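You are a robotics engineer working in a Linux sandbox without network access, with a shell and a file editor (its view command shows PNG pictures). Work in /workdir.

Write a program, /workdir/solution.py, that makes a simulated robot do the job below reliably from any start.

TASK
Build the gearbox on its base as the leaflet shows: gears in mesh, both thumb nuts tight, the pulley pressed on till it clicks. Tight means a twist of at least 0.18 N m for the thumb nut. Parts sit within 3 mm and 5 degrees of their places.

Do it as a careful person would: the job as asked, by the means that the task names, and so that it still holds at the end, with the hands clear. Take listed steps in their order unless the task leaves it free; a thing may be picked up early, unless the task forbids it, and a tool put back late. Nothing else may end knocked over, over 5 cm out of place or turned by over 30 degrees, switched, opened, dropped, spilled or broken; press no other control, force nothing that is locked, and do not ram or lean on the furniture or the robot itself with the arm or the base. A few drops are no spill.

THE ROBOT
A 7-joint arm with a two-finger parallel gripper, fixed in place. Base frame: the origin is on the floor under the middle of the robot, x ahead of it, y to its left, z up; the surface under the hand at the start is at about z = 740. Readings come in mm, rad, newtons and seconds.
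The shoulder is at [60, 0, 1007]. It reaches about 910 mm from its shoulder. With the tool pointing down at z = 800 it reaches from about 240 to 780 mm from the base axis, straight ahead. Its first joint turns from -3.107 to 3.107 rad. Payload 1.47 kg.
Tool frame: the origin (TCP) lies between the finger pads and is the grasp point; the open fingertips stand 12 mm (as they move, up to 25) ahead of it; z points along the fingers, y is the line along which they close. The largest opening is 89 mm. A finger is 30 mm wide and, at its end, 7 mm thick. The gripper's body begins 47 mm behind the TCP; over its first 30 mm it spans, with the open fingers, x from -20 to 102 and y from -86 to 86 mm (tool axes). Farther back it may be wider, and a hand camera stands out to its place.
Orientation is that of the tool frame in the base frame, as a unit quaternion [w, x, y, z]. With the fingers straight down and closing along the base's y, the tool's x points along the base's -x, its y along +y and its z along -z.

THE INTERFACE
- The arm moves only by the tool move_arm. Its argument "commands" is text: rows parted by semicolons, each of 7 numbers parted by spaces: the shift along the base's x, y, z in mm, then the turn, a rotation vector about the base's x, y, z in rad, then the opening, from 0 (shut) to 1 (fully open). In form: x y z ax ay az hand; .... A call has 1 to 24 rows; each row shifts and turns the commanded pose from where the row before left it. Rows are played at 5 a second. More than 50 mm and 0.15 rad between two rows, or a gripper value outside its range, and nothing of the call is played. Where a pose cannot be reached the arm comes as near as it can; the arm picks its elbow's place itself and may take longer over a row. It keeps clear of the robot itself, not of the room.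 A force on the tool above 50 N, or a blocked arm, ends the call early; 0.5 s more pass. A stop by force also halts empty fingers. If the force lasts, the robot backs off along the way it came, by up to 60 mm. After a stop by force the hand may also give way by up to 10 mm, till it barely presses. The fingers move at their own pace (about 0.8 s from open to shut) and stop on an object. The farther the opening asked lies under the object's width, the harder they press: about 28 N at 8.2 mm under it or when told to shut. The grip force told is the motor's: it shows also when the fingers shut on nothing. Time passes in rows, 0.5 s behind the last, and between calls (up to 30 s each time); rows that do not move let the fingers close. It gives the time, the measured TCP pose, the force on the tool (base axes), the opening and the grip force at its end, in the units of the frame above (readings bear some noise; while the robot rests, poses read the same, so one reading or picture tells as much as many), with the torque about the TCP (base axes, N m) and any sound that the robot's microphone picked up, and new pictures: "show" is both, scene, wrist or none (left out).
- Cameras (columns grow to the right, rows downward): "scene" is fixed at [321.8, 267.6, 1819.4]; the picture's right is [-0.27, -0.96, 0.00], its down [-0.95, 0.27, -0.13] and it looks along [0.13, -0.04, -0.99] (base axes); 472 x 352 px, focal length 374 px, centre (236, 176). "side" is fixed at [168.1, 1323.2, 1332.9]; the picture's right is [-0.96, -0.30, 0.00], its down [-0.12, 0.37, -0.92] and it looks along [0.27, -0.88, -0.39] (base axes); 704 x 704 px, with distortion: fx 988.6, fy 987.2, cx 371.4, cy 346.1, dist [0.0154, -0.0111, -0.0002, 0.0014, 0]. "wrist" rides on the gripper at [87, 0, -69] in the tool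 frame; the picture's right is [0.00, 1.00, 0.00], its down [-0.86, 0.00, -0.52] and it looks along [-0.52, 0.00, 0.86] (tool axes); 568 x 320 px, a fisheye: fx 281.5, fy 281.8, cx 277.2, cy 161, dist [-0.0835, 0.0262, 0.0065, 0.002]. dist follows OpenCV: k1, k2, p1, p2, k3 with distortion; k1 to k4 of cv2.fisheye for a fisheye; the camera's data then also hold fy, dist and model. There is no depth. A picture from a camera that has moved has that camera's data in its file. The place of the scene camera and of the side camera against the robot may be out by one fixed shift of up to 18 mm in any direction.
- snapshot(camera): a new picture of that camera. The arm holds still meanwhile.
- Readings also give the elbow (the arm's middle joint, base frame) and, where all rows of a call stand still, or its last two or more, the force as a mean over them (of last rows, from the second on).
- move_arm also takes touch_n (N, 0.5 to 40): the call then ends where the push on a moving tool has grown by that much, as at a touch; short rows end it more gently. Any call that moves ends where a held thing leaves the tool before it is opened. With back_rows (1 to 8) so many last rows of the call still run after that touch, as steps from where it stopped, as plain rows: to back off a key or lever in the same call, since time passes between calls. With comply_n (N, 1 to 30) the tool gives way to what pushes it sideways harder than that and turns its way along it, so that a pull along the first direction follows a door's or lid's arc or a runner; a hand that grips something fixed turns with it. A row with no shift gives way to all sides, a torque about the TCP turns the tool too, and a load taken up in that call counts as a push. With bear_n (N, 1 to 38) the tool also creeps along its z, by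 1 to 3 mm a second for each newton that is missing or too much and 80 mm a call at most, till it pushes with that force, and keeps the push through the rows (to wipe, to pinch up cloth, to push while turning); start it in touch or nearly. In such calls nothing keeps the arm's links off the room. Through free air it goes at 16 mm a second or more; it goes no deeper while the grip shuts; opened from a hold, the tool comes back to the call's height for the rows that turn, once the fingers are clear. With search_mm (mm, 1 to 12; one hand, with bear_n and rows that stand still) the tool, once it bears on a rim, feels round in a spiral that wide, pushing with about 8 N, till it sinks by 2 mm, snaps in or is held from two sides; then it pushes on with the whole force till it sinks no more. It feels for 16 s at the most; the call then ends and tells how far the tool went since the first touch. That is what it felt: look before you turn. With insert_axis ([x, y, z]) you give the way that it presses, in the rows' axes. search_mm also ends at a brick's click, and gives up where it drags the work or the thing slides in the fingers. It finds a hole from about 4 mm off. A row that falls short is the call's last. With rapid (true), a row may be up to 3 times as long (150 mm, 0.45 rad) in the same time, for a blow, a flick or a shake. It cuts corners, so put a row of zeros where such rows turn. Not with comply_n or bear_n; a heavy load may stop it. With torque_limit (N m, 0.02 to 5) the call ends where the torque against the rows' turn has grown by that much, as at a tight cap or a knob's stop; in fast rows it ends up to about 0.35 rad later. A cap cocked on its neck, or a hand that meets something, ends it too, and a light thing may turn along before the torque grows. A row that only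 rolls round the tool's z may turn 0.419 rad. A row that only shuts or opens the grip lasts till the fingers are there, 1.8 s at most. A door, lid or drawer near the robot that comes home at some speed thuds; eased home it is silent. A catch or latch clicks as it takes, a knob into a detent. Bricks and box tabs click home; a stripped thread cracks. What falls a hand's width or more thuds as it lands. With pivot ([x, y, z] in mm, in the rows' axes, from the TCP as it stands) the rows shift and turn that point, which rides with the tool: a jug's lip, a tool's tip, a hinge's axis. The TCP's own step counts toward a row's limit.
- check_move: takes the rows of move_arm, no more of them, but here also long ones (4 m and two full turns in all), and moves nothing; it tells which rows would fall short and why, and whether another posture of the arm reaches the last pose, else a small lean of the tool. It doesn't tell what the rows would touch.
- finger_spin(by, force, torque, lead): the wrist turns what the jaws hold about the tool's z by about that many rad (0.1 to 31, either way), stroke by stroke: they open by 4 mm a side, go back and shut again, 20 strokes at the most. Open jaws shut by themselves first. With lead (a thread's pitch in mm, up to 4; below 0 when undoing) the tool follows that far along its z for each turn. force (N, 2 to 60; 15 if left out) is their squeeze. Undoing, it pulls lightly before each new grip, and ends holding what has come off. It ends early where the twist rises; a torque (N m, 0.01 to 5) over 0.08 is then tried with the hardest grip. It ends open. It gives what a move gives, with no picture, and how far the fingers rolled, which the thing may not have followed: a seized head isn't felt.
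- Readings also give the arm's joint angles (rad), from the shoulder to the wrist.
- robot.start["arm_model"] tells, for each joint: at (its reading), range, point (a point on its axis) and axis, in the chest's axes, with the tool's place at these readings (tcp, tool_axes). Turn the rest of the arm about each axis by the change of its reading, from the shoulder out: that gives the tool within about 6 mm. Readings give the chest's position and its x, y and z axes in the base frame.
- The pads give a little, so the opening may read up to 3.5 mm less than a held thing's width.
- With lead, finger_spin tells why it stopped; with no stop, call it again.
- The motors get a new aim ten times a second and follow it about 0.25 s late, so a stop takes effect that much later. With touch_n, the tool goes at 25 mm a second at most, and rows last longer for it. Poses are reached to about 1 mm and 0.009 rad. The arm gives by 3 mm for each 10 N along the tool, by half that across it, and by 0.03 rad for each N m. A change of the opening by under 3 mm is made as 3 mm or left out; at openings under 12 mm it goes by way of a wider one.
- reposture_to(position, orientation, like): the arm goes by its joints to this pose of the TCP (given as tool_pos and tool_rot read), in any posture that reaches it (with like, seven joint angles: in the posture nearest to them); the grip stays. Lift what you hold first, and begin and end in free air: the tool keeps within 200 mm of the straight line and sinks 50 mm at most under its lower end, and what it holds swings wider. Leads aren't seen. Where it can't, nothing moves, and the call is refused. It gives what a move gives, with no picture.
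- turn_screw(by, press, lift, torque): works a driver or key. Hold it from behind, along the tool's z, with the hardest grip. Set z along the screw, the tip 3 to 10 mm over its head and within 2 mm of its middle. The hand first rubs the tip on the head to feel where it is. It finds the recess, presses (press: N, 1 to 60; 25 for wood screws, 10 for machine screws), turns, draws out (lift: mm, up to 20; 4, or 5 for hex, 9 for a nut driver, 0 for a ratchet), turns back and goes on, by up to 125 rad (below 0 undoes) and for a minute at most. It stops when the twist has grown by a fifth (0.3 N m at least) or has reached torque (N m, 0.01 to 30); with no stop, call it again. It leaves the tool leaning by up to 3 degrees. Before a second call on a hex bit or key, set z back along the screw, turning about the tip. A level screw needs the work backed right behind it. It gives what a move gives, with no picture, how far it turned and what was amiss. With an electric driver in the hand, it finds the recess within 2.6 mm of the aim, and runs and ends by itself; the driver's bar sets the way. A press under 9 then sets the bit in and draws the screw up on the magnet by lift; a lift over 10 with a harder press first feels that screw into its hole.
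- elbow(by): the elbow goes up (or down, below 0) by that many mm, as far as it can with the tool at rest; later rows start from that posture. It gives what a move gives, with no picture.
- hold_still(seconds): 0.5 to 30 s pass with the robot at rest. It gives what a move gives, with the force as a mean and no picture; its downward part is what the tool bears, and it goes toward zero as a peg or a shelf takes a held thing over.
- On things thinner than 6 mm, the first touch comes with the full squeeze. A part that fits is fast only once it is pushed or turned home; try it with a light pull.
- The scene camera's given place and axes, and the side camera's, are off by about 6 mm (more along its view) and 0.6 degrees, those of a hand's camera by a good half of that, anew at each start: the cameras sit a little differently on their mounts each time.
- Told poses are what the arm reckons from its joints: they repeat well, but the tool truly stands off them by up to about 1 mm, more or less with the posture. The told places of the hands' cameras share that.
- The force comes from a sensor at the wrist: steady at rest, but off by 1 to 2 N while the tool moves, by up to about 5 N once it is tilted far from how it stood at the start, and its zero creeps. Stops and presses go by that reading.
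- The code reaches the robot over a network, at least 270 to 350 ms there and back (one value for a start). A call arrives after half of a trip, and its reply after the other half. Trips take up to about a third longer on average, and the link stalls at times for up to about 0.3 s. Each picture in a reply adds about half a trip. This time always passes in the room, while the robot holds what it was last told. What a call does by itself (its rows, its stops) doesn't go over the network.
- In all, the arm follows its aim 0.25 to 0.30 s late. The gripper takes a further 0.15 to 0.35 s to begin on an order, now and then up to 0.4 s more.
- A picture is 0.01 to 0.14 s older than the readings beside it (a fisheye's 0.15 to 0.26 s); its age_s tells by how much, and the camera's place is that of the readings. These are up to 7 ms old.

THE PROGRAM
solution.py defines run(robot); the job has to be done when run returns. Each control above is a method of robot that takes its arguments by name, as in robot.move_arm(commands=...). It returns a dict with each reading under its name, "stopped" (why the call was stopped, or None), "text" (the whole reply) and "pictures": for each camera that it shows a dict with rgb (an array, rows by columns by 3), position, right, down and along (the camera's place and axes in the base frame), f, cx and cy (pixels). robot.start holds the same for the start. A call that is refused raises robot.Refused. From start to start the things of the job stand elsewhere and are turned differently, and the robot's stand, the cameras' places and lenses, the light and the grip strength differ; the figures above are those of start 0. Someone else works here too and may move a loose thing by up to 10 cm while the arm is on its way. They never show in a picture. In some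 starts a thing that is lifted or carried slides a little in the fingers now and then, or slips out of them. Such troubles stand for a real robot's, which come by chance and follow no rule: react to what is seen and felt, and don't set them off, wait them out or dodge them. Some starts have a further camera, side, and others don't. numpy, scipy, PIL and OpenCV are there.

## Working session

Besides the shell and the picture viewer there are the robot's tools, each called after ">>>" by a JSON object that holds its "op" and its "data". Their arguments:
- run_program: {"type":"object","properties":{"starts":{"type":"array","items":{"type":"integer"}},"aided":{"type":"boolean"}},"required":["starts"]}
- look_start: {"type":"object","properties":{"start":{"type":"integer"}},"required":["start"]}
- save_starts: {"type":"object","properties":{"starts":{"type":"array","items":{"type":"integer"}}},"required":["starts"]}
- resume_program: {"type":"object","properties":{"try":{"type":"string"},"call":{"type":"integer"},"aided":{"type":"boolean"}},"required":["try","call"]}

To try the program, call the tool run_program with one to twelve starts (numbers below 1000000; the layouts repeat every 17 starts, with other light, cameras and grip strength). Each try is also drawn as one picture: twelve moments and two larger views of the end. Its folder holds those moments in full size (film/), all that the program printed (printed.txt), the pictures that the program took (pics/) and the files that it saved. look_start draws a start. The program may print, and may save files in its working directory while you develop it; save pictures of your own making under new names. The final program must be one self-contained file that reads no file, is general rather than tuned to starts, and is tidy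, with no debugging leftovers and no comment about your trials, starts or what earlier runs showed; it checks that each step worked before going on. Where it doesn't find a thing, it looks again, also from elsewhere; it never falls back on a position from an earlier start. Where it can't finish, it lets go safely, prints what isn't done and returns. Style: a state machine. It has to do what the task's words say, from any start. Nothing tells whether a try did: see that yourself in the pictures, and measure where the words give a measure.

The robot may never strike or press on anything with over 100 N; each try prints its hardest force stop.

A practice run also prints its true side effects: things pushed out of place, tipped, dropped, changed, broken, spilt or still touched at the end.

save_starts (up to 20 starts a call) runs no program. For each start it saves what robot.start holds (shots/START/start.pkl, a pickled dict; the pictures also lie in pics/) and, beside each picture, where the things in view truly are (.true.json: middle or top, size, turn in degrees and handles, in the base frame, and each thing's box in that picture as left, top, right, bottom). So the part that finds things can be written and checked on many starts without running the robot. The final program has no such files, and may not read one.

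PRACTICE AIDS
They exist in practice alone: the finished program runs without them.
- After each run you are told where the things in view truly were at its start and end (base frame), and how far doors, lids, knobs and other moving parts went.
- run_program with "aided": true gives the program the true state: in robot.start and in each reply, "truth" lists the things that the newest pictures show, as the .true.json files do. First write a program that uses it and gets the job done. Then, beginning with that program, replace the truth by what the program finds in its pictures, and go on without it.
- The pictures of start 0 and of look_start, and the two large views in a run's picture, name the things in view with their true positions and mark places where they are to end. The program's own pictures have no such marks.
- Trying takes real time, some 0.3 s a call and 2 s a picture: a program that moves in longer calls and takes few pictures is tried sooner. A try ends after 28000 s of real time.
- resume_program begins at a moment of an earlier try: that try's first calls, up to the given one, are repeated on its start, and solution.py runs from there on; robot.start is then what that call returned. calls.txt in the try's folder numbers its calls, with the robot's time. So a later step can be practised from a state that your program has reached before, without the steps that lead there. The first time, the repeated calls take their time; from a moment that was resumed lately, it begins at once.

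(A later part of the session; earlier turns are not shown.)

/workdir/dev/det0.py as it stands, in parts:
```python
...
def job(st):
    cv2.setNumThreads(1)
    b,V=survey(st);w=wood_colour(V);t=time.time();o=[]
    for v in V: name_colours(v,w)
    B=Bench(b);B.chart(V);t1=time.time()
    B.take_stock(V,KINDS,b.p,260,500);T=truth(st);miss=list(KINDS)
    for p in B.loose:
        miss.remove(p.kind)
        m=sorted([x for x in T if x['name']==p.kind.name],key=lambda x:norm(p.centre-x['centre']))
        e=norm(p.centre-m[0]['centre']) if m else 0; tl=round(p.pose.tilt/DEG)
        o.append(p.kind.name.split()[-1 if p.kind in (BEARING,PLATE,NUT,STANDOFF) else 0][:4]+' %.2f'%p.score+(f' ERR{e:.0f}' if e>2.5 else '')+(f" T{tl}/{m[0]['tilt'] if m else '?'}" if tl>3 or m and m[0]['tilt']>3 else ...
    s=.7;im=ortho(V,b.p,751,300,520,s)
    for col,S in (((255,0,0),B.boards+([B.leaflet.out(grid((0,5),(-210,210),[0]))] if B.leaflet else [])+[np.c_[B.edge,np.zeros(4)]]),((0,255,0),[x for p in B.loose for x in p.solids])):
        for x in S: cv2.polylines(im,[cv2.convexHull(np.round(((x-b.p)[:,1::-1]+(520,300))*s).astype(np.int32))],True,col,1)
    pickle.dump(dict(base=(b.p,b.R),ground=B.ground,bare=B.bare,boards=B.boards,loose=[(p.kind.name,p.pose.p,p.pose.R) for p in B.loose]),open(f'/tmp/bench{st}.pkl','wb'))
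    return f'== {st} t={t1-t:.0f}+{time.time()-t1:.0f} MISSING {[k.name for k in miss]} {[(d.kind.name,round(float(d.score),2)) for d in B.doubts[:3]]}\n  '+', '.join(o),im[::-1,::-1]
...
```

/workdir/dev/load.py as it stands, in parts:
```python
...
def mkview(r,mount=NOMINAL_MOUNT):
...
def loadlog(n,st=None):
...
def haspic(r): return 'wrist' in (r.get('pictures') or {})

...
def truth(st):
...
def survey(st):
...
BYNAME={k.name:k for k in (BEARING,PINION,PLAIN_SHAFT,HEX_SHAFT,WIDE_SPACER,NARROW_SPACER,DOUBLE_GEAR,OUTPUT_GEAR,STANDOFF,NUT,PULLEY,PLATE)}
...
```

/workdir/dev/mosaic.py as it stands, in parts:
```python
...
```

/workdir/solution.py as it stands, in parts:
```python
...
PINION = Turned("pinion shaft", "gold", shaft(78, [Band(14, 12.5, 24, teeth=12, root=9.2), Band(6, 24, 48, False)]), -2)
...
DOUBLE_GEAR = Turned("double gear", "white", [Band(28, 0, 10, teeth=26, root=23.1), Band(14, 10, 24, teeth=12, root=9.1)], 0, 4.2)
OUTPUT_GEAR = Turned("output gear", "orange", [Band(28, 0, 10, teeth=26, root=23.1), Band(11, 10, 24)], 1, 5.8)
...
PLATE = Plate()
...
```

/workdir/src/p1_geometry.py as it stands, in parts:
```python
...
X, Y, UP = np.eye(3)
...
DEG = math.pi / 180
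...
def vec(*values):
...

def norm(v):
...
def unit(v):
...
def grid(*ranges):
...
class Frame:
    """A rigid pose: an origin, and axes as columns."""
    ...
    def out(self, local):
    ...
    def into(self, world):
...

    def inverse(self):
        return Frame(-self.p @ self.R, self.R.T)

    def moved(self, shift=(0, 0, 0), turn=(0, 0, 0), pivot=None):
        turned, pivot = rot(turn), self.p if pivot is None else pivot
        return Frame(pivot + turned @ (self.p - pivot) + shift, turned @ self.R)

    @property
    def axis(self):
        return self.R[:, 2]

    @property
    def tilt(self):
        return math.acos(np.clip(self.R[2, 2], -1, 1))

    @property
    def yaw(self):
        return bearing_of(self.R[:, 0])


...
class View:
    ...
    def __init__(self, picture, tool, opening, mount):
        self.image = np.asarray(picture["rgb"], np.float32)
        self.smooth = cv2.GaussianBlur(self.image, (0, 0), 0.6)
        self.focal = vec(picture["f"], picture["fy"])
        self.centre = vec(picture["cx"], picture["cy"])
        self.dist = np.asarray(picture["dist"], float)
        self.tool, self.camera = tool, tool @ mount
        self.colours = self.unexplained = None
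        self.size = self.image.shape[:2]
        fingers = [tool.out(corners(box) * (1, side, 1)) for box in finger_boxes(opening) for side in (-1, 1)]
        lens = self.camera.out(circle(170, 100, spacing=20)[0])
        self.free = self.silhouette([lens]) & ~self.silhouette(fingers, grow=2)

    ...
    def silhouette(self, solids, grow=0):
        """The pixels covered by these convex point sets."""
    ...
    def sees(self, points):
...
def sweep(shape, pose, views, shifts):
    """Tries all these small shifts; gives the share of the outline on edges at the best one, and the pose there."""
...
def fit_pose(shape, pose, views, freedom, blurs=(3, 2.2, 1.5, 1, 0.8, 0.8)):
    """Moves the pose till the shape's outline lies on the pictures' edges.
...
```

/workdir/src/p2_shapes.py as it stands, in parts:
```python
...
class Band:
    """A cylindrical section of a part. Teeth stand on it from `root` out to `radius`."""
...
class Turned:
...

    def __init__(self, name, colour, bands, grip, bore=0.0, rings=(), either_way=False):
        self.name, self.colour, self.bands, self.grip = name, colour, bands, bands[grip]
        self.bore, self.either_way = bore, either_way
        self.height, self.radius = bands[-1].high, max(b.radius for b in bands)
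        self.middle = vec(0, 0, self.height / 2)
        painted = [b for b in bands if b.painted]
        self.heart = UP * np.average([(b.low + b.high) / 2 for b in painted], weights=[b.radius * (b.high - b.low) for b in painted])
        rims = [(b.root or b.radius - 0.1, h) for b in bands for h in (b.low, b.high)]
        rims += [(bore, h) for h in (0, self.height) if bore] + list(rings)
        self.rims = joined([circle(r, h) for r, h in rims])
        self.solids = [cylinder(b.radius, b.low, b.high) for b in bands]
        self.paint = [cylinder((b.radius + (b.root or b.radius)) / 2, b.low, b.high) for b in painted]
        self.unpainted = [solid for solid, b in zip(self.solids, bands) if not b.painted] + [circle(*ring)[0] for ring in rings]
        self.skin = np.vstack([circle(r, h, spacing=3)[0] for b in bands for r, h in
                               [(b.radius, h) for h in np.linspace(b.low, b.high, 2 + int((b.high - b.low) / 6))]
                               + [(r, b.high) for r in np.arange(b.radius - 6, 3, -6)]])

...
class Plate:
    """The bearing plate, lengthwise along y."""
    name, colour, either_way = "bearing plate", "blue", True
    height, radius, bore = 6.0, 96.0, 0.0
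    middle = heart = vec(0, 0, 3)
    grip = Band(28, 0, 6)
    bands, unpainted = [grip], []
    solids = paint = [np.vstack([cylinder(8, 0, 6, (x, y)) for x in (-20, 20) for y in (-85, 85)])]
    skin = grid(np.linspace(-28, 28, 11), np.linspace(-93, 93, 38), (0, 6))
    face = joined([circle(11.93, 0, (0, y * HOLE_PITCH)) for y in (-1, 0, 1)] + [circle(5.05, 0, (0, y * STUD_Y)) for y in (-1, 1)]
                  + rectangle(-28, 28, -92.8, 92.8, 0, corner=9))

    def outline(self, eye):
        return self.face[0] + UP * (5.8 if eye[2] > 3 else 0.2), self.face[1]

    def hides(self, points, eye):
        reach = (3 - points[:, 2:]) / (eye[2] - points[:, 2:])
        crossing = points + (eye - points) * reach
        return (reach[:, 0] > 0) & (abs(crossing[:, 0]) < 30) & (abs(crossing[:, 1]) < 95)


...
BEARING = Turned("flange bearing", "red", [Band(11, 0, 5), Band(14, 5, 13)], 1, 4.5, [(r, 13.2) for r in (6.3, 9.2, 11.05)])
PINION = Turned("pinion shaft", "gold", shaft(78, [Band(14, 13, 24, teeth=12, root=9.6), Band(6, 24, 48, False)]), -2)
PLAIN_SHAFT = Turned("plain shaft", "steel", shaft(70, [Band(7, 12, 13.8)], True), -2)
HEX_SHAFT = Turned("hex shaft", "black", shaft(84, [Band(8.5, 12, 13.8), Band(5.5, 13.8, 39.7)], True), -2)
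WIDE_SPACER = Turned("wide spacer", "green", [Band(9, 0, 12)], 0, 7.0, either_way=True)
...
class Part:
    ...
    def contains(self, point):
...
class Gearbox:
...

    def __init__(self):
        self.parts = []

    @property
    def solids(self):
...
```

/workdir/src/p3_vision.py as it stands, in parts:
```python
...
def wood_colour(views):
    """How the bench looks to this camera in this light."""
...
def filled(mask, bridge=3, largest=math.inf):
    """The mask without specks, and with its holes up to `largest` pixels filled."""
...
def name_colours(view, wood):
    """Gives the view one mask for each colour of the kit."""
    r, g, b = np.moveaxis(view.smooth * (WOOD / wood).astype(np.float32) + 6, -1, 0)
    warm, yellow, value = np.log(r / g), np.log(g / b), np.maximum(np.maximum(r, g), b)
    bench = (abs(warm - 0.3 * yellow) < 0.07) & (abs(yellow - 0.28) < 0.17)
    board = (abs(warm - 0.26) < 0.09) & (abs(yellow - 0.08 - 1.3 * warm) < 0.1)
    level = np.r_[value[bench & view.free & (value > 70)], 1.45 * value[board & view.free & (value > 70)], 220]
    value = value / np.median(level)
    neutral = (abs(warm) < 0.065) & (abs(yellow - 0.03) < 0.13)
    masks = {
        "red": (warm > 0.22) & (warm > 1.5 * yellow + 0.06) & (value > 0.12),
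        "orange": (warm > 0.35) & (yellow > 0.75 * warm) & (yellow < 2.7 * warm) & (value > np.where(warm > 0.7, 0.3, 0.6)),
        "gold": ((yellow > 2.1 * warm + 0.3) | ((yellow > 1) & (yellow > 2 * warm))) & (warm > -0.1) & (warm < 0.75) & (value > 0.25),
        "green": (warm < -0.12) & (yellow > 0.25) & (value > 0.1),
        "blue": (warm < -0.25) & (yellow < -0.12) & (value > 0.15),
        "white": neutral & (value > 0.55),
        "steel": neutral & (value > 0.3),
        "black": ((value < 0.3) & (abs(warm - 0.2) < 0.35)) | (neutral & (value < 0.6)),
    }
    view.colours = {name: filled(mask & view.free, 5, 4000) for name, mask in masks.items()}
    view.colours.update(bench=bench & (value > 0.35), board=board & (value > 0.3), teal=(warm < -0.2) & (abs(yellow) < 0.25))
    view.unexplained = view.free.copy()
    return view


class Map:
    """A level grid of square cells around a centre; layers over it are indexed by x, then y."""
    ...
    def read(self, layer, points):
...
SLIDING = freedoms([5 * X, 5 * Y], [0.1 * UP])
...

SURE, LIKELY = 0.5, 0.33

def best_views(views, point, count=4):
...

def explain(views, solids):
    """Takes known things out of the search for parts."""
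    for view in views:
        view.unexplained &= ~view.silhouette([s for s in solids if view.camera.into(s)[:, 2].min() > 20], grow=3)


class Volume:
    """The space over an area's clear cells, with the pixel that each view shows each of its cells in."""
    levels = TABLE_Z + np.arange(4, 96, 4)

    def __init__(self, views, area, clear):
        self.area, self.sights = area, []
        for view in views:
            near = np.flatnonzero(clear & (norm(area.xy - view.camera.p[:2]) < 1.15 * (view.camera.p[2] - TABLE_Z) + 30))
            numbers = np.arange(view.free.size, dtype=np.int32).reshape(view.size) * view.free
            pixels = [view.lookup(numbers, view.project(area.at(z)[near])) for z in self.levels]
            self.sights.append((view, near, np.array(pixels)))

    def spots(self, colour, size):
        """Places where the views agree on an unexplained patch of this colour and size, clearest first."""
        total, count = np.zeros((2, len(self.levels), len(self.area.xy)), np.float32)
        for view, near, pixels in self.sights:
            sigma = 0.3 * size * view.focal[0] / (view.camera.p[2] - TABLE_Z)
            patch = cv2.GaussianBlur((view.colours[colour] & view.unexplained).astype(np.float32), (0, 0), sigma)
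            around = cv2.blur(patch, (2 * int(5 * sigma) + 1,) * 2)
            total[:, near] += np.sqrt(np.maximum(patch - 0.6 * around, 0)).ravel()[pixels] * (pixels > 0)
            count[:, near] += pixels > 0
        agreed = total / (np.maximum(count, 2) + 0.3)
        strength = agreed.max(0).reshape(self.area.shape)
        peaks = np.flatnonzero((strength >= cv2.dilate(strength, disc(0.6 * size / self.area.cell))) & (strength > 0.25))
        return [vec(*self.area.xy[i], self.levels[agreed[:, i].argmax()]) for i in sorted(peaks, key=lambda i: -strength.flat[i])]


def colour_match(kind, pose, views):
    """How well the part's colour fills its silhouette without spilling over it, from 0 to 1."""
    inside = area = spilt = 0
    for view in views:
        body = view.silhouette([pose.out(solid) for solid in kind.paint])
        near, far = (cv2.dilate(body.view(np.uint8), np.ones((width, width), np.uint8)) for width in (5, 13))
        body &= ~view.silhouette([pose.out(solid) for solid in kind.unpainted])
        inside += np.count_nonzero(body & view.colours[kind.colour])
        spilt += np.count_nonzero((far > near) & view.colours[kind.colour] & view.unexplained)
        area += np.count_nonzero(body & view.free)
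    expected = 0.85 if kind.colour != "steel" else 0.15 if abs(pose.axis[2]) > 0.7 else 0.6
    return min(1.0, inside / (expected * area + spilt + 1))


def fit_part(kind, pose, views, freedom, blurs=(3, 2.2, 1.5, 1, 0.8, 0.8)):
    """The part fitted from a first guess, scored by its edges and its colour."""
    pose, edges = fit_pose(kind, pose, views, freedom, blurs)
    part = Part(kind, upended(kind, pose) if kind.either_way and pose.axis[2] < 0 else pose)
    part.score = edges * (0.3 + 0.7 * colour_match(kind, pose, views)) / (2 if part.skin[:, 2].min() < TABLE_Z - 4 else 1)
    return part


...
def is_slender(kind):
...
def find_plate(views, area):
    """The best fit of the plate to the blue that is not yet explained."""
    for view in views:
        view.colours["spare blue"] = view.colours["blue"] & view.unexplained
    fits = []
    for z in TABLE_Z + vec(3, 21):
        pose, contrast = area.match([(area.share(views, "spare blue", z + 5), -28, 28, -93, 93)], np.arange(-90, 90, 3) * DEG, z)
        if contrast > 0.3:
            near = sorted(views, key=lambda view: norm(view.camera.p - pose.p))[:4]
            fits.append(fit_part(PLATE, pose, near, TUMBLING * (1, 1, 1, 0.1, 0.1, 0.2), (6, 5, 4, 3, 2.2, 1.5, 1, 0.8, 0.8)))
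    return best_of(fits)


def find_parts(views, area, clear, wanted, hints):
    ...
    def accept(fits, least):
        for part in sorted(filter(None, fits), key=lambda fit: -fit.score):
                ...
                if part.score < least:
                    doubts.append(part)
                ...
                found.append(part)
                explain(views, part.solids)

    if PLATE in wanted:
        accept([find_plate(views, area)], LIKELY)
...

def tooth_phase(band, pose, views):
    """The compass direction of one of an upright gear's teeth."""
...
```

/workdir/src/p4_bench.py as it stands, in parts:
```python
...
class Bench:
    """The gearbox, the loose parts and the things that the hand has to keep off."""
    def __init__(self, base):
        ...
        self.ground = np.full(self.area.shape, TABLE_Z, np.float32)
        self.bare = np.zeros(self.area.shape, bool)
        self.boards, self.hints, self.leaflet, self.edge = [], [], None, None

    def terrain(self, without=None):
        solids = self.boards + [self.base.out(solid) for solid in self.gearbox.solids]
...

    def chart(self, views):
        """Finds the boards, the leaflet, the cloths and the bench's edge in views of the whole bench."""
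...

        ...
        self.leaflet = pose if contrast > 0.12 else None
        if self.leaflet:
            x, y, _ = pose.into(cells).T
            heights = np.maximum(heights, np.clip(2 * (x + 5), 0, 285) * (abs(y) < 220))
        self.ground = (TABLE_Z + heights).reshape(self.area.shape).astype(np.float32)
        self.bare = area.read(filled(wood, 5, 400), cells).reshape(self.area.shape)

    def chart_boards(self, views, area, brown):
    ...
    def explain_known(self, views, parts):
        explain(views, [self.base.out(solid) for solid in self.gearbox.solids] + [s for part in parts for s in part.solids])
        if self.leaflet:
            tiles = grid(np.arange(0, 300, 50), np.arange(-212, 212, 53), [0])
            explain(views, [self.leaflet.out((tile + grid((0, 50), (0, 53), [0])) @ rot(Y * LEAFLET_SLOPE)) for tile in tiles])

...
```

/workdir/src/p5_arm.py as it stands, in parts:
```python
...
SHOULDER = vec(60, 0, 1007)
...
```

View /workdir/view/a.png

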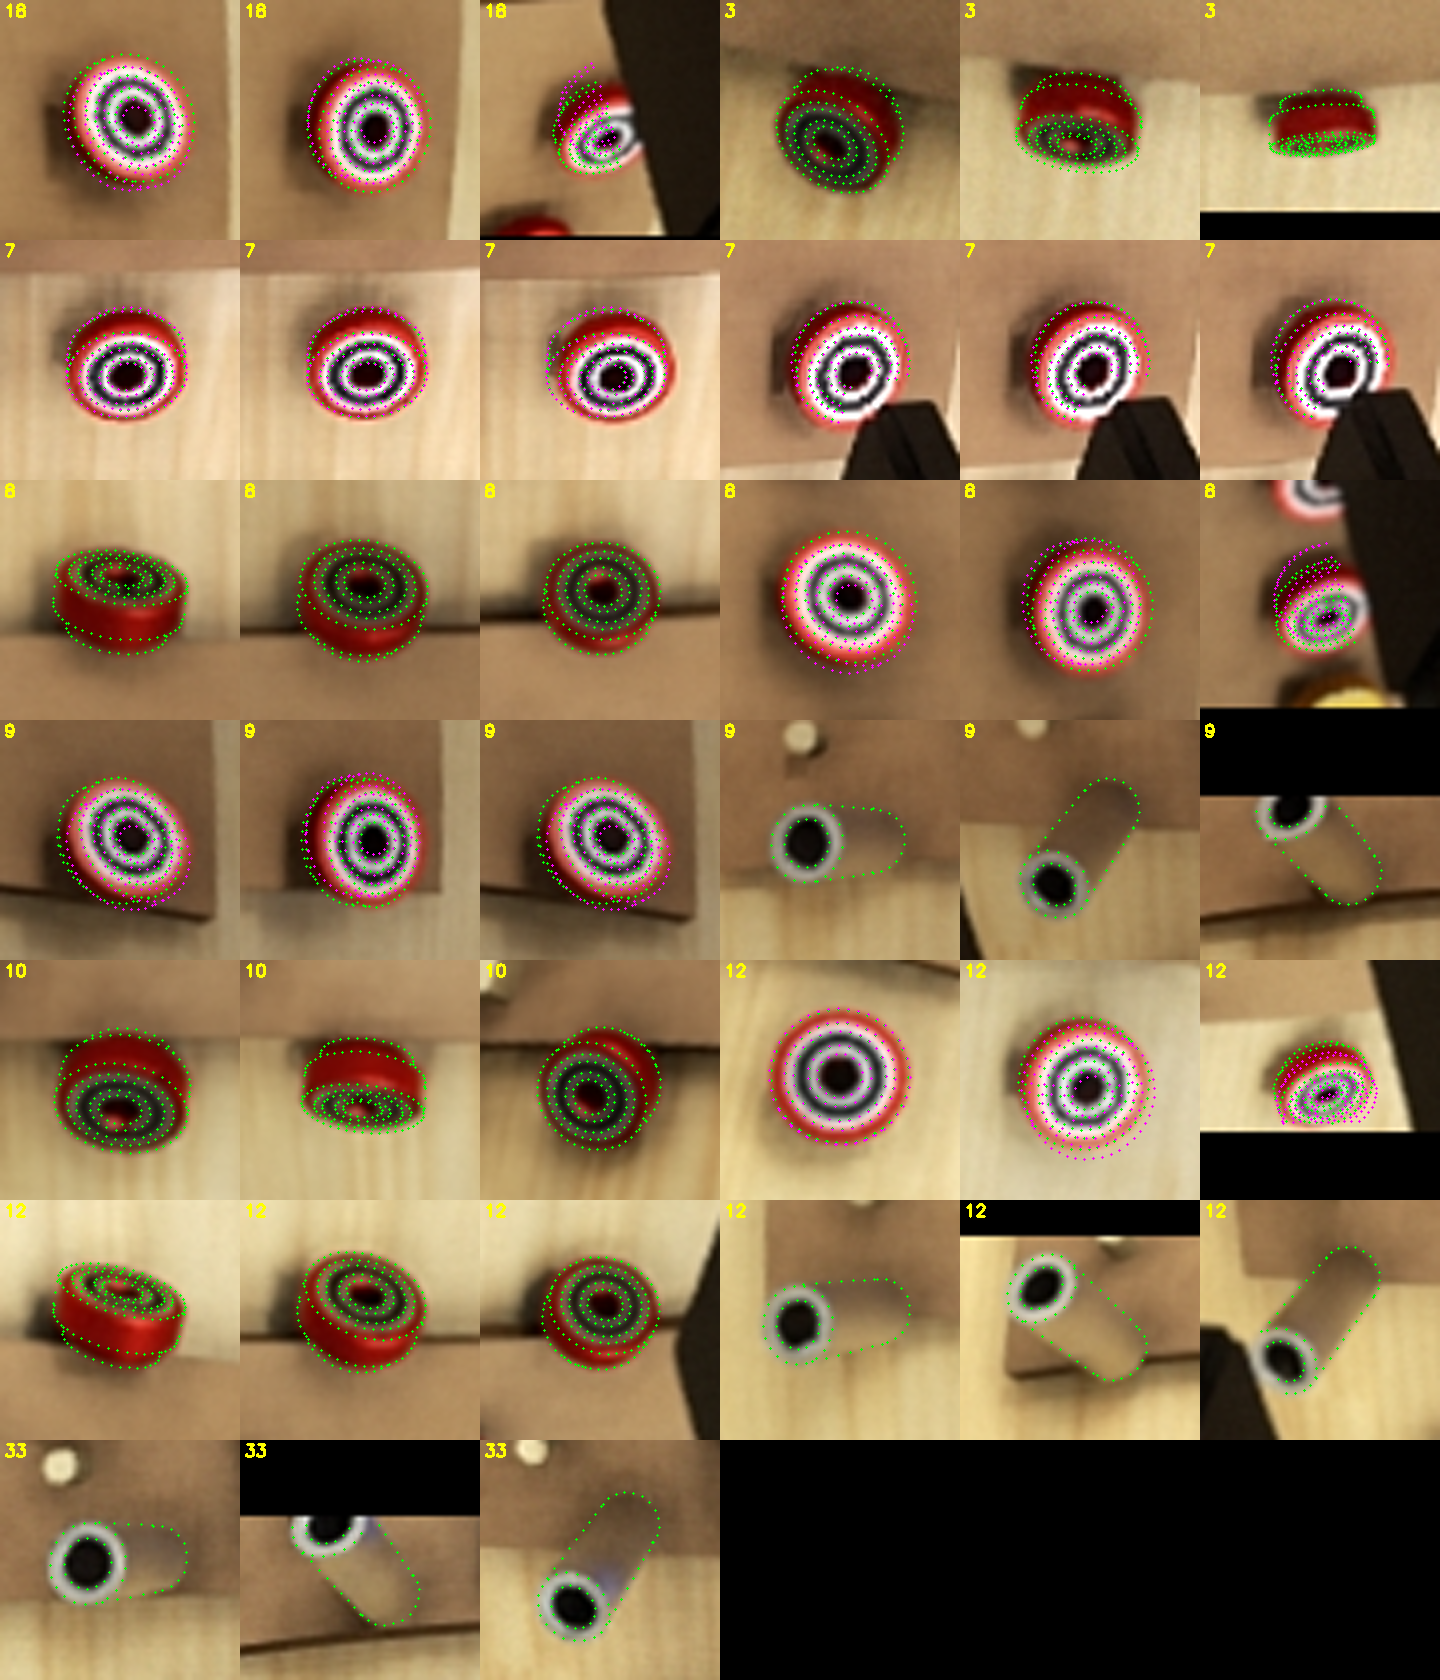

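```bash
cd /workdir/dev && cat > t1.py <<'EOF'
from load import *
c = pickle.load(open('/workdir/dev/st.pkl', 'rb'));M=Frame(*c[2:]).moved(UP*-.5)
for n in (7,8,9):
  L=loadlog(n)
  for i,r in enumerate(L):
    if not haspic(r): continue
    v=mkview(r,M);o=[]
    for t in r.get('truth',[]):
        k=BYNAME.get(t['name'])
        if k in (PINION,DOUBLE_GEAR,OUTPUT_GEAR):
            p=vec(*t['centre'][:2],t['foot_top_z'][0])
            if norm(p-v.camera.p)>260 or not v.sees(Part(k,Frame(p)).skin).mean()>.5: continue
            pose,sc=fit_pose(k,Frame(p),[v],SLIDING)
            for b in k.bands:
                if b.teeth: o.append('%s%d d%.0f s%.2f yaw %s ph %.2f'%(k.name[:3],b.teeth,norm(p-v.camera.p),sc,t['yaw'],((tooth_phase(b,pose,[v])-t['yaw']*DEG)*b.teeth/2/math.pi+.25)%1-.25))
    if o: print(n,i,r['tag'][:14],'|'.join(o))
EOF
python3 t1.py | awk 'NR%2==0' | head -60
cat > t2.py <<'EOF'
from load import *
def wrist_angles(p, R):
    z = R[..., 2]
    flange = p - 247 * z - SHOULDER
    forearm = unit(flange * (1, 1, 0))
    for _ in range(8):
        offset = unit(forearm - z * np.sum(forearm * z, -1, keepdims=True))
        wrist = flange - 76 * offset
        span, outward = norm(wrist), unit(wrist * (1, 1, 0))
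        slope = (np.arcsin(wrist[..., 2] / span) - np.arccos(np.clip((351.2 ** 2 + span ** 2 - 297.7 ** 2) / (702.4 * span), -1, 1)) - 12.75 * DEG)[..., None]
        forearm = np.cos(slope) * outward + np.sin(slope) * UP
    side = np.cross(UP, outward)
    dot=lambda a,b:np.sum(a*b,-1)
    return span, np.arctan2(dot(z,side),dot(z,np.cross(side,forearm))), np.arccos(dot(forearm,z)), np.arctan2(-dot(offset,R[...,1]),dot(offset,R[...,0]))
for n in (14,7):
  for r in loadlog(n)[::(1 if n==14 else 6)][:26]:
    if r['call']!='move_arm':continue
    R=Rotation.from_quat(np.roll(r['tool_rot'],-1)).as_matrix()
    print(vec(*r['joint angles']),vec(*wrist_angles(vec(*r['tool_pos']),R)))
EOF
python3 t2.py; python3 -c "
import pickle;s=pickle.load(open('/workdir/dev/start0.pkl','rb'));print(s['arm_model'])"
```

```text
7 2 meas flange be pin12 d211 s0.56 yaw 1.0 ph 0.01
7 14 meas pinion sh pin12 d235 s0.62 yaw 1.0 ph 0.48
7 17 grasp pinion s pin12 d183 s0.59 yaw 1.0 ph 0.02
7 23 hover pinion s pin12 d183 s0.48 yaw -90.0 ph 0.02
7 38 hover plain sh pin12 d197 s0.27 yaw -90.0 ph 0.00
7 47 hover hex shaf pin12 d246 s0.32 yaw -90.0 ph 0.64
8 2 lying out26 d193 s0.70 yaw -146.0 ph 0.47
8 14 meas wide spac out26 d187 s0.78 yaw -146.0 ph 0.50
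8 18 hover wide spa pin12 d257 s0.35 yaw -90.0 ph 0.41
8 23 release wide s pin12 d254 s0.42 yaw -90.0 ph 0.12
8 26 meas double ge dou26 d160 s0.62 yaw -47.0 ph 0.50|dou12 d160 s0.62 yaw -47.0 ph 0.03
8 30 hover double g pin12 d215 s0.25 yaw -90.0 ph 0.18|dou26 d133 s0.58 yaw -47.0 ph 0.49|dou12 d133 s0.58 yaw -47.0 ph -0.00
9 0  pin12 d170 s0.14 yaw -91.0 ph -0.19|dou26 d132 s0.46 yaw -44.0 ph 0.50|dou12 d132 s0.46 yaw -44.0 ph -0.22
9 2  pin12 d170 s0.20 yaw -105.0 ph 0.66|dou26 d132 s0.49 yaw -38.0 ph 0.42|dou12 d132 s0.49 yaw -38.0 ph 0.02
9 4  pin12 d170 s0.16 yaw -102.0 ph 0.04|dou26 d132 s0.47 yaw -44.0 ph 0.49|dou12 d132 s0.47 yaw -44.0 ph -0.19
9 6  pin12 d170 s0.16 yaw -91.0 ph 0.56|dou26 d132 s0.46 yaw -50.0 ph 0.50|dou12 d132 s0.46 yaw -50.0 ph 0.28
9 12  pin12 d177 s0.26 yaw -92.0 ph 0.25|dou26 d134 s0.25 yaw -39.0 ph 0.44|dou12 d134 s0.25 yaw -39.0 ph 0.02
9 16  pin12 d167 s0.51 yaw -104.0 ph -0.03|dou26 d134 s0.30 yaw -14.0 ph 0.50|dou12 d134 s0.30 yaw -14.0 ph 0.04
9 25 hover narrow s pin12 d221 s0.34 yaw -104.0 ph 0.03|dou26 d188 s0.43 yaw -14.0 ph 0.52|dou12 d188 s0.43 yaw -14.0 ph 0.01
9 30 release narrow pin12 d226 s0.45 yaw -104.0 ph 0.04|dou26 d194 s0.37 yaw -14.0 ph 0.52|dou12 d194 s0.37 yaw -14.0 ph -0.00
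9 33 meas output ge out26 d161 s0.61 yaw -146.0 ph 0.48
9 37 hover output g dou26 d227 s0.16 yaw -14.0 ph 0.33|dou12 d227 s0.16 yaw -14.0 ph 0.20|out26 d143 s0.54 yaw -146.0 ph 0.49
9 42 release output pin12 d248 s0.37 yaw -103.0 ph 0.07|dou26 d212 s0.31 yaw -16.0 ph 0.60|dou12 d212 s0.31 yaw -16.0 ph 0.05|out26 d180 s0.54 yaw -147.0 ph 0.50
[-0.71 -0.7   0.7   2.47  0.58  0.89 -0.1 ] [325.82  -0.07   0.76   0.4 ]
[-0.63 -0.68  0.68  2.51  0.56  0.81 -0.29] [316.85  -0.09   0.7    0.21]
[ 0.3   0.85  1.02  1.41 -0.51  0.95 -0.6 ] [567.29   0.38   0.91  -1.08]
[ 0.3   0.85  1.02  1.41 -0.51  0.94 -0.6 ] [566.95   0.38   0.91  -1.08]
[ 0.3   0.85  1.02  1.41 -0.51  0.94 -0.6 ] [566.95   0.38   0.91  -1.08]
[ 0.47  0.71  0.73  1.43 -0.2   0.87  0.8 ] [566.16   0.38   0.9    0.48]
[ 0.47  0.71  0.72  1.44 -0.2   0.87  0.81] [565.57   0.38   0.9    0.49]
[ 0.22  1.02  1.25  1.38 -0.78  1.06 -2.04] [567.76   0.38   0.92  -2.65]
[ 0.22  1.02  1.25  1.38 -0.78  1.06 -2.04] [567.76   0.38   0.92  -2.65]
[-1.82  0.49  2.21  2.71 -1.7   0.49  0.81] [314.31  -1.02   0.17   1.5 ]
[-2.09  1.01  1.75  2.89 -2.65  0.67  1.78] [240.15  -3.14   0.41   3.14]
[-1.55  0.92  1.14  2.12 -2.7  -0.67  1.14] [314.04   1.3    1.15  -2.45]
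[-0.85  0.91  0.67  1.51 -2.81 -1.34  0.97] [437.31   0.75   1.49  -2.5 ]
[ 0.34  0.92 -0.68  1.22 -2.74 -1.65  2.82] [482.49  -0.     1.49   0.  ]
[ 1.11  0.88 -1.31  1.75 -2.75 -1.09  1.34] [377.    -0.56   1.05  -1.01]
[ 1.42  0.68 -1.53  2.08 -2.68 -0.72  0.59] [301.7   -0.73   0.65  -1.56]
[ 0.32  0.89 -0.89  1.45 -2.33 -1.66  0.16] [451.95   0.33   1.37  -2.59]
[ 0.66  1.09 -1.21  1.33 -2.52 -1.65  3.06] [466.94  -0.15   1.42   0.57]
[ 0.66  1.09 -1.22  1.35 -2.52 -1.64  3.07] [465.26  -0.16   1.42   0.59]
[ 1.51  0.5  -1.81  2.4  -2.54 -0.96  2.42] [227.68  -0.     0.9    0.  ]
[ 1.32  0.95 -1.75  2.21  0.97  1.33  0.7 ] [381.18  -0.01   0.89   1.42]
[ 1.41  0.96 -1.47  2.31  1.15  1.1   0.8 ] [350.55   0.     0.58   1.58]
[ 1.49  0.89 -1.56  2.33  1.05  1.1   0.84] [349.55  -0.01   0.65   1.6 ]
[ 1.83  0.68 -1.43  1.84  0.7   1.28  0.2 ] [480.1   -0.     1.07   0.68]
[ 1.49  0.81 -1.57  2.31  0.96  1.09  0.9 ] [356.91  -0.     0.71   1.59]
[ 1.25  0.58 -0.92  1.95  0.59  0.91 -1.54] [459.35   0.     0.79  -1.15]
[ 1.38  0.84 -1.58  2.29  0.97  1.12  0.8 ] [362.66   0.01   0.73   1.49]
[ 1.55  1.15 -1.5   1.68  0.81  1.44  1.52] [513.13  -0.32   1.21   2.27]
[ 1.31  0.76 -1.61  2.27  0.89  1.1   0.76] [369.23   0.01   0.78   1.4 ]
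{'at': [-1.67429, -0.76882, 1.02887, 1.94901, 0.63914, 1.63904, 2.38918], 'range': [[-3.05433, 3.05433], [-2.02458, 2.05949], [-3.05433, 3.05433], [-0.05236, 3.15905], [-3.05433, 3.05433], [-1.65806, 3.10669], [-3.05433, 3.05433]], 'point': [[60.0, 0.0, 0.0], [60.0, 0.0, 0.0], [81.0, 202.6, 210.6], [123.8, 178.6, 229.4], [402.2, -17.6, 314.7], [402.2, -17.6, 314.7], [457.7, -69.5, 217.7]], 'axis': [[0.0, 0.0, 1.0], [0.9946, -0.1033, 0.0], [0.0718, 0.6916, 0.7187], [0.5766, 0.5592, -0.5957], [0.7298, -0.6803, 0.0679], [0.6819, 0.7315, -0.0008], [-0.0008, -0.0003, -1.0]], 'slides': [False, False, False, False, False, False, False], 'tcp': [457.6, -69.5, 67.9], 'tool_axes': [[-1.0, -0.0021, 0.0008], [-0.0021, 1.0, -0.0003], [-0.0008, -0.0003, -1.0]]}
```

```bash
cd /workdir
cat > dev/ed.py <<'EOF'
def sub(f,a,b):
    f=__import__('glob').glob('/workdir/src/p%d*'%f)[0] if isinstance(f,int) else f
    s=open(f).read(); assert s.count(a)==1,(f,s.count(a),a); open(f,'w').write(s.replace(a,b))
def between(f,a,b,new):
    f=__import__('glob').glob('/workdir/src/p%d*'%f)[0]
    s=open(f).read(); assert s.count(a)==1,(f,s.count(a),a); i=s.index(a); j=s.index(b,i+1) if b else len(s); open(f,'w').write(s[:i]+new+s[j:])
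EOF
cd dev; python3 - <<'EOF'
from ed import *
sub(1,"self.colours = self.unexplained = None","self.colours, self.unexplained = {}, {}")
sub(3,"    view.colours.update(bench","    view.unexplained = {name: mask.copy() for name, mask in view.colours.items()}\n    view.colours.update(bench")
sub(3,"    view.unexplained = view.free.copy()\n","")
between(3,"def explain(","class Volume",'''def explain(views, solids, colour):
    """Takes a known thing out of the search for parts of any colour that it could be mistaken for."""
    neutral = ["white", "steel", "black"]
    alike = [colour] if colour == "blue" else neutral if colour in neutral else neutral + ["red", "orange", "gold", colour]
    for view in views:
        elsewhere = ~view.silhouette([s for s in solids if view.camera.into(s)[:, 2].min() > 20], grow=3)
        for name in alike:
            view.unexplained[name] &= elsewhere


''')
sub(3,"SURE, LIKELY = 0.5, 0.33","SURE, LIKELY = 0.56, 0.36")
sub(3,"(view.colours[colour] & view.unexplained).astype","view.unexplained[colour].astype")
sub(3,"(strength > 0.25)","(strength > 0.2)")
sub(3,"view.colours[kind.colour] & view.unexplained)","view.unexplained[kind.colour])")
sub(3,"part.score = edges * (","part.score = edges / kind.clarity * (")
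sub(3,'''view.colours["blue"] & view.unexplained''','''view.unexplained["blue"]''')
sub(3,"explain(views, part.solids)","explain(views, part.solids, part.kind.colour)")
between(3,"    if PLATE in wanted:","def tooth_phase",'''    def fits_of(kind, fit):
        spots = volume.spots(kind.colour, 1.8 * kind.paint_radius)[:wanted.count(kind) + 5]
        if fit is fit_upright and is_slender(kind):
            spots = [hint + kind.heart for hint in hints] + spots + (volume.spots("black", 2 * kind.bore)[:8] if kind.bore else [])
        sure = []
        for spot in spots:
            near = best_views(views, spot)
            if len(near) > 1 and (fit is fit_upright or len(sure) < wanted.count(kind)) and not any(p.contains(spot) for p in sure):
                part = fit(kind, spot, near)
                sure += [part] if part and part.score > SURE else []
                yield part

    if PLATE in wanted:
        accept([find_plate(views, area)], LIKELY)
    for colour in ("orange", "red", "green", "gold", "white", "black", "steel"):
        for fit, least in ((fit_upright, SURE), (fit_any_way, LIKELY)):
            accept([part for kind in dict.fromkeys(wanted) if kind.colour == colour for part in fits_of(kind, fit)], least)
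    return found, sorted((part for part in doubts if part.kind in wanted), key=lambda part: -part.score)


''')
sub(2,"rings=(), either_way=False):","rings=(), either_way=False, clarity=1.0):")
sub(2,"self.bore, self.either_way = bore, either_way","self.bore, self.either_way, self.clarity = bore, either_way, clarity")
sub(2,'''        self.heart = UP * np.average([(b.low + b.high) / 2 for b in painted], weights=[b.radius * (b.high - b.low) for b in painted])
''','''        areas = [b.radius * (b.high - b.low) for b in painted]
        self.heart = UP * np.average([(b.low + b.high) / 2 for b in painted], weights=areas)
        self.paint_radius = max(6.0, np.average([b.radius for b in painted], weights=areas))
''')
sub(2,"height, radius, bore = 6.0, 96.0, 0.0","height, radius, bore, clarity = 6.0, 96.0, 0.0, 1.0")
sub(2,"Band(6, 24, 48, False)]), -2)","Band(6, 24, 48, False)]), -2, clarity=0.65)")
sub(2,"[Band(7, 12, 13.8)], True), -2)","[Band(7, 12, 13.8)], True), -2, clarity=0.85)")
sub(2,"39.7)], True), -2)","39.7)], True), -2, clarity=0.8)")
between(4,"        explain(views, [self.base.out(solid) for solid in self.gearbox.solids]","        if self.leaflet:\n            tiles",'''        for solid, colour in self.gearbox.coloured:
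            explain(views, [self.base.out(solid)], colour)
        for part in parts + self.built:
            explain(views, part.solids, part.kind.colour)
''')
sub(4,"for tile in tiles])","for tile in tiles], \"white\")")
sub(4,'''    def terrain(''','''    @property
    def built(self):
        return [Part(part.kind, self.base @ part.pose) for part in self.gearbox.parts]

    def terrain(''')
sub(2,'''
    def __init__(self):
        self.parts = []
''','''    coloured = [(grid((-43, -30), (-100, 100), [-11.7]), "gold"), (bare[1], "blue"), (bare[2], "steel"), (bare[3], "steel")]

    def __init__(self):
        self.parts = []
''')
sub(4,"        self.bare = np.zeros(self.area.shape, bool)\n","")
sub(4,"        self.bare = area.read(filled(wood, 5, 400), cells).reshape(self.area.shape)\n","")
sub(4,"2 * (x + 5)","2 * (x + 20)")
sub('det0.py',"bare=B.bare,","edge=B.edge,")
EOF
export OMP_NUM_THREADS=1 OPENBLAS_NUM_THREADS=1 && time python3 det0.py
```

```text
== 17 t=2+13 MISSING [] []
  plat 0.91, outp 0.68, bear 0.87, bear 0.86, bear 0.84, bear 0.80, bear 0.79 T7/0, bear 0.76 T11/0, wide 0.65, narr 0.86, pini 0.79, nut 0.74, nut 0.63 T8/?, doub 0.67 T20/21, pull 0.84, hex 0.74, stan 0.74, plai 0.74, stan 0.57 ERR109 T88/90
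== 18 t=2+19 MISSING ['flange bearing'] [('flange bearing', 0.32), ('flange bearing', 0.25), ('flange bearing', 0.22)]
  plat 0.86, outp 0.69, bear 0.72 T5/0, bear 0.69 T10/0, bear 0.63 ERR10 T10/0, bear 0.63 T13/0, bear 0.60 T8/0, wide 0.66, narr 0.76, pini 0.68, nut 0.64, nut 0.54 T52/?, doub 0.67, pull 0.81, hex 0.69, plai 0.65 ERR168 T4/0, stan 0.64, stan 0.57 ERR103 T87/0
== 19 t=2+17 MISSING ['flange bearing'] [('flange bearing', 0.25), ('flange bearing', 0.22), ('flange bearing', 0.18)]
  plat 0.91, outp 0.67, bear 0.79, bear 0.78 T4/0, bear 0.76, bear 0.74 T7/0, bear 0.64, wide 0.69, narr 0.79 T4/0, nut 0.76, nut 0.64 T5/?, pini 0.57, doub 0.72, hex 0.76, pull 0.83 T35/?, stan 0.77, plai 0.73, stan 0.67
== 3 t=2+19 MISSING [] []
  plat 0.85, outp 0.71, bear 0.69 T8/0, bear 0.68, bear 0.66 T10/0, bear 0.58 T6/0, bear 0.58 T10/0, bear 0.50 T37/36, wide 0.56, pini 0.78, narr 0.76 T5/0, nut 0.61 T5/?, nut 0.40 T60/?, doub 0.65, pull 0.64, hex 0.63, plai 0.64, stan 0.61, stan 0.57 ERR76 T88/0
== 5 t=2+20 MISSING [] []
  plat 0.91, outp 0.72, bear 0.80, bear 0.77 T6/0, bear 0.76, bear 0.75 T10/0, bear 0.70 T5/0, bear 0.70 T7/0, wide 0.64, narr 0.82 T4/0, pini 0.67 ERR3, nut 0.59 T50/?, nut 0.52 T53/?, doub 0.73, pull 0.78, hex 0.72, stan 0.85, plai 0.68, stan 0.55 ERR47 T87/90
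== 7 t=2+13 MISSING ['flange bearing'] [('flange bearing', 0.33), ('flange bearing', 0.32), ('flange bearing', 0.23)]
  plat 0.90, outp 0.62, bear 0.78, bear 0.72 T6/0, bear 0.70 T5/0, bear 0.71 ERR6 T14/0, bear 0.59 ERR10 T22/0, wide 0.64, narr 0.84, pini 0.78, nut 0.65, nut 0.63 T11/?, doub 0.64, pull 0.72, hex 0.63, stan 0.69, stan 0.59, plai 0.56
== 8 t=2+33 MISSING [] []
  plat 0.84, outp 0.51, bear 0.72 T5/0, bear 0.69 T8/0, bear 0.59 T10/0, bear 0.59 T59/54, bear 0.58 ERR10 T14/0, bear 0.56 ERR7 T12/0, wide 0.61 ERR3, narr 0.72 T5/0, nut 0.71 T11/?, pini 0.55, nut 0.54 T48/?, doub 0.68, hex 0.66, pull 0.60 T31/?, stan 0.76, stan 0.65, plai 0.57
== 9 t=2+22 MISSING ['flange bearing'] [('flange bearing', 0.5), ('flange bearing', 0.28), ('flange bearing', 0.27)]
  plat 0.86, outp 0.56, bear 0.75, bear 0.72, bear 0.71 T5/0, bear 0.62 ERR10 T10/0, bear 0.59 T17/16, wide 0.65, narr 0.72, nut 0.69, pini 0.57, nut 0.56 T4/?, doub 0.67, pull 0.82, hex 0.68, plai 0.72, stan 0.66, stan 0.58 ERR237 T89/0
== 10 t=2+20 MISSING [] []
  plat 0.83, outp 0.68, bear 0.76, bear 0.62 T6/0, bear 0.60 ERR3 T6/0, bear 0.61 T61/59, bear 0.60 T9/0, bear 0.54 T41/38, wide 0.68 T89/90, narr 0.75, nut 0.71, pini 0.69, nut 0.59 T20/?, doub 0.65, pull 0.73, hex 0.65, stan 0.81, stan 0.64, plai 0.61
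== 11 t=2+20 MISSING ['flange bearing'] [('flange bearing', 0.31), ('flange bearing', 0.28), ('flange bearing', 0.27)]
  plat 0.91, outp 0.63 T12/13, bear 0.78, bear 0.71, bear 0.71, bear 0.67 T8/0, bear 0.63, wide 0.74, narr 0.81, nut 0.69, nut 0.70 T46/?, pini 0.63 T93/85, doub 0.75, pull 0.81, hex 0.70, stan 0.73, plai 0.71, stan 0.62
== 12 t=2+21 MISSING ['flange bearing'] [('flange bearing', 0.35), ('flange bearing', 0.24), ('flange bearing', 0.23)]
  plat 0.85, outp 0.46, bear 0.81, bear 0.70 T4/0, bear 0.66, bear 0.63 T7/0, bear 0.59 ERR5, wide 0.65, narr 0.78 T7/0, nut 0.71, nut 0.67, pini 0.65, doub 0.66, pull 0.76, hex 0.67, plai 0.70, stan 0.66, stan 0.57 ERR79 T88/0
== 33 t=2+14 MISSING [] []
  plat 0.89, outp 0.61, bear 0.88, bear 0.82, bear 0.79, bear 0.74 T4/0, bear 0.73 T7/0, bear 0.71, wide 0.75 T89/90, narr 0.78, nut 0.70, pini 0.64, nut 0.51, doub 0.64, pull 0.81, hex 0.73, plai 0.72, stan 0.68, stan 0.60 ERR82 T86/0
real	2m11.204s
user	4m15.073s
sys	0m1.139s
```

```bash
cd /workdir/dev; python3 - <<'EOF'
from ed import *
sub(2,'''[(grid((-43, -30), (-100, 100), [-11.7]), "gold"), (bare[1], "blue"), (bare[2], "steel"), (bare[3], "steel")]''',
'''[(bare[1], "blue"), (grid((-45, -28), (-105, 105), (-22, -12)), "gold"), (grid((28, 45), (-105, 105), (-22, -12)), "steel"),
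                *((solid, "steel") for solid in bare[2:] + [grid((-45, 45), (y - 6, y + 6), (-22, -12)) for y in (-99, 99)])]''')
EOF
cat > t1.py <<'EOF'
from load import *
for st in (18,19,9,12):
    b,V=survey(st);w=wood_colour(V)
    for v in V: name_colours(v,w)
    B=Bench(b);B.chart(V);B.explain_known(V,[])
    area=Map(b.p,260,500,3.)
    vol=Volume(V,area,B.area.read(B.ground<760,area.xy))
    T=truth(st)
    print(st)
    for s in vol.spots('red',25):
        t=min(T,key=lambda t:norm(s-t['centre']));print('  ',s-b.p,t['name'][:8],t['centre'],s-t['centre'])
EOF
python3 t1.py
```

```text
18
   [-68.   250.    -1.95] flange b [568.0, 320.0, 757.0] [-1.09  0.5   3.  ]
   [-53.   151.     6.05] flange b [581.0, 225.0, 757.0] [ 0.91 -3.5  11.  ]
   [-125.    310.     -1.95] flange b [510.0, 380.0, 757.0] [-0.09  0.5   3.  ]
   [-131.    190.    -13.95] flange b [510.0, 260.0, 757.0] [-6.09  0.5  -9.  ]
   [ 223.   -302.     22.05] narrow s [692.0, -204.0, 757.0] [165.91 -27.5   27.  ]
   [ 184.   -380.      2.05] narrow s [692.0, -204.0, 757.0] [ 126.91 -105.5     7.  ]
   [ 193.   -329.     22.05] narrow s [692.0, -204.0, 757.0] [135.91 -54.5   27.  ]
   [ 178.   -356.     18.05] narrow s [692.0, -204.0, 757.0] [120.91 -81.5   23.  ]
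   [  7.   385.   -13.95] flange b [642.0, 454.0, 746.0] [-0.09  1.5   2.  ]
   [-110.    193.     34.05] flange b [510.0, 260.0, 757.0] [14.91  3.5  39.  ]
   [ 223.   -407.     46.05] narrow s [692.0, -204.0, 757.0] [ 165.91 -132.5    51.  ]
   [ 142.   -332.     62.05] narrow s [692.0, -204.0, 757.0] [ 84.91 -57.5   67.  ]
   [-92.   238.    66.05] flange b [523.0, 308.0, 757.0] [19.91  0.5  71.  ]
   [-116.    235.     -9.95] flange b [523.0, 308.0, 757.0] [-4.09 -2.5  -5.  ]
   [175.    28.    26.05] hex shaf [692.0, 260.0, 794.0] [ 117.91 -161.5    -6.  ]
   [ -89.   -314.     10.05] output g [547.0, -243.0, 763.0] [-1.09 -0.5   9.  ]
   [-41.    97.    70.05] flange b [581.0, 225.0, 757.0] [ 12.91 -57.5   75.  ]
   [-62.   394.    70.05] flange b [642.0, 454.0, 746.0] [-69.09  10.5   86.  ]
   [-59.   394.    66.05] flange b [642.0, 454.0, 746.0] [-66.09  10.5   82.  ]
   [175.   -74.    66.05] long sta [692.0, -108.0, 775.0] [117.91 104.5   53.  ]
19
   [-68.   250.    -1.08] flange b [568.0, 320.0, 757.0] [-1.08  0.24  3.  ]
   [-68.   190.    -5.08] flange b [568.0, 260.0, 757.0] [-1.08  0.24 -1.  ]
   [-125.    250.     -1.08] flange b [510.0, 320.0, 757.0] [-0.08  0.24  3.  ]
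   [-125.    190.     -1.08] flange b [510.0, 260.0, 757.0] [-0.08  0.24  3.  ]
   [ 223.   -302.     22.92] output g [755.0, -228.0, 752.0] [102.92  -3.76  32.  ]
   [ 181.   -380.      6.92] output g [755.0, -228.0, 752.0] [ 60.92 -81.76  16.  ]
   [ 193.   -326.     26.92] output g [755.0, -228.0, 752.0] [ 72.92 -27.76  36.  ]
   [ 181.   -362.     10.92] output g [755.0, -228.0, 752.0] [ 60.92 -63.76  20.  ]
   [-17.   376.   -13.08] flange b [619.0, 446.0, 746.0] [-1.08  0.24  2.  ]
   [ 142.   -335.     62.92] output g [755.0, -228.0, 752.0] [ 21.92 -36.76  72.  ]
   [ 226.   -407.     42.92] output g [755.0, -228.0, 752.0] [ 105.92 -108.76   52.  ]
   [ 202.   -404.     58.92] output g [755.0, -228.0, 752.0] [  81.92 -105.76   68.  ]
   [ 64.   385.   -13.08] flange b [701.0, 454.0, 746.0] [-2.08  1.24  2.  ]
   [ 43.   334.    50.92] flange b [701.0, 454.0, 746.0] [-23.08 -49.76  66.  ]
   [205.    64.    18.92] hex shaf [692.0, 260.0, 794.0] [ 147.92 -125.76  -14.  ]
   [196.   -56.    50.92] long sta [692.0, -108.0, 775.0] [138.92 122.24  37.  ]
   [-83.   391.    70.92] flange b [619.0, 446.0, 746.0] [-67.08  15.24  86.  ]
9
   [-65.   244.    -1.92] flange b [470.0, 266.0, 757.0] [-0.24 -2.04  3.  ]
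   [-59.   151.    -1.92] flange b [475.0, 171.0, 757.0] [ 0.76 -0.04  3.  ]
   [-62.   376.   -13.92] flange b [473.0, 397.0, 746.0] [-0.24 -1.04  2.  ]
   [-128.    331.     -1.92] flange b [407.0, 352.0, 757.0] [-0.24 -1.04  3.  ]
   [ 184.   -380.      6.08] output g [576.0, -371.0, 752.0] [142.76  10.96  16.  ]
   [ 193.   -326.     22.08] narrow s [592.0, -272.0, 757.0] [135.76 -34.04  27.  ]
   [ 223.   -302.     14.08] narrow s [592.0, -272.0, 757.0] [165.76 -10.04  19.  ]
   [ 244.   -293.     10.08] narrow s [592.0, -272.0, 757.0] [186.76  -1.04  15.  ]
   [ 61.   358.    -9.92] flange b [596.0, 380.0, 749.0] [-0.24 -2.04  3.  ]
   [ 223.   -407.     42.08] output g [576.0, -371.0, 752.0] [181.76 -16.04  52.  ]
   [-119.    226.      2.08] flange b [413.0, 251.0, 757.0] [ 2.76 -5.04  7.  ]
   [-50.   334.    50.08] pinion s [530.0, 374.0, 779.0] [-45.24 -20.04  33.  ]
   [-50.   190.    70.08] flange b [475.0, 171.0, 757.0] [ 9.76 38.96 75.  ]
   [133.    64.    34.08] hex shaf [595.0, 208.0, 794.0] [  72.76 -124.04    2.  ]
   [-47.   100.    70.08] flange b [475.0, 171.0, 757.0] [ 12.76 -51.04  75.  ]
   [ 160.   -248.     70.08] long sta [592.0, -206.0, 775.0] [102.76 -22.04  57.  ]
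   [139.   -53.    70.08] long sta [578.0, -135.0, 775.0] [ 95.76 101.96  57.  ]
   [-47.    76.    70.08] flange b [475.0, 171.0, 757.0] [ 12.76 -75.04  75.  ]
12
   [-44.   301.    -0.98] flange b [591.0, 322.0, 757.0] [ 0.32 -1.73  3.  ]
   [-62.   187.    -4.98] flange b [573.0, 206.0, 757.0] [ 0.32  0.27 -1.  ]
   [ 22.   298.    -4.98] flange b [657.0, 316.0, 757.0] [ 0.32  1.27 -1.  ]
   [-119.    250.      3.02] flange b [516.0, 267.0, 757.0] [0.32 2.27 7.  ]
   [ 223.   -302.     19.02] long sta [692.0, -206.0, 775.0] [166.32 -76.73   5.  ]
   [-119.    376.      7.02] flange b [514.0, 396.0, 746.0] [ 2.32 -0.73 22.  ]
   [ 193.   -326.     23.02] long sta [692.0, -206.0, 775.0] [ 136.32 -100.73    9.  ]
   [ 181.   -359.     15.02] long sta [692.0, -206.0, 775.0] [ 124.32 -133.73    1.  ]
   [ 181.   -377.      7.02] wide spa [630.0, -367.0, 746.0] [186.32   9.27  22.  ]
   [ 241.   -293.     11.02] long sta [692.0, -206.0, 775.0] [184.32 -67.73  -3.  ]
   [ 208.   -404.     51.02] wide spa [630.0, -367.0, 746.0] [213.32 -17.73  66.  ]
   [-95.   142.    -8.98] flange b [539.0, 160.0, 753.0] [ 1.32  1.27 -1.  ]
   [-35.   256.    71.02] flange b [591.0, 322.0, 757.0] [  9.32 -46.73  75.  ]
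   [121.    61.    51.02] hex shaf [697.0, 202.0, 794.0] [  59.32 -121.73   18.  ]
   [139.    55.    27.02] hex shaf [697.0, 202.0, 794.0] [  77.32 -127.73   -6.  ]
   [136.   -62.    55.02] long sta [692.0, -132.0, 775.0] [79.32 89.27 41.  ]
   [-146.   -308.     15.02] output g [489.0, -287.0, 763.0] [ 0.32 -1.73 13.  ]
   [-68.    94.    71.02] flange b [539.0, 160.0, 753.0] [ 28.32 -46.73  79.  ]
   [ 157.   -233.     71.02] long sta [692.0, -206.0, 775.0] [100.32  -7.73  57.  ]
```

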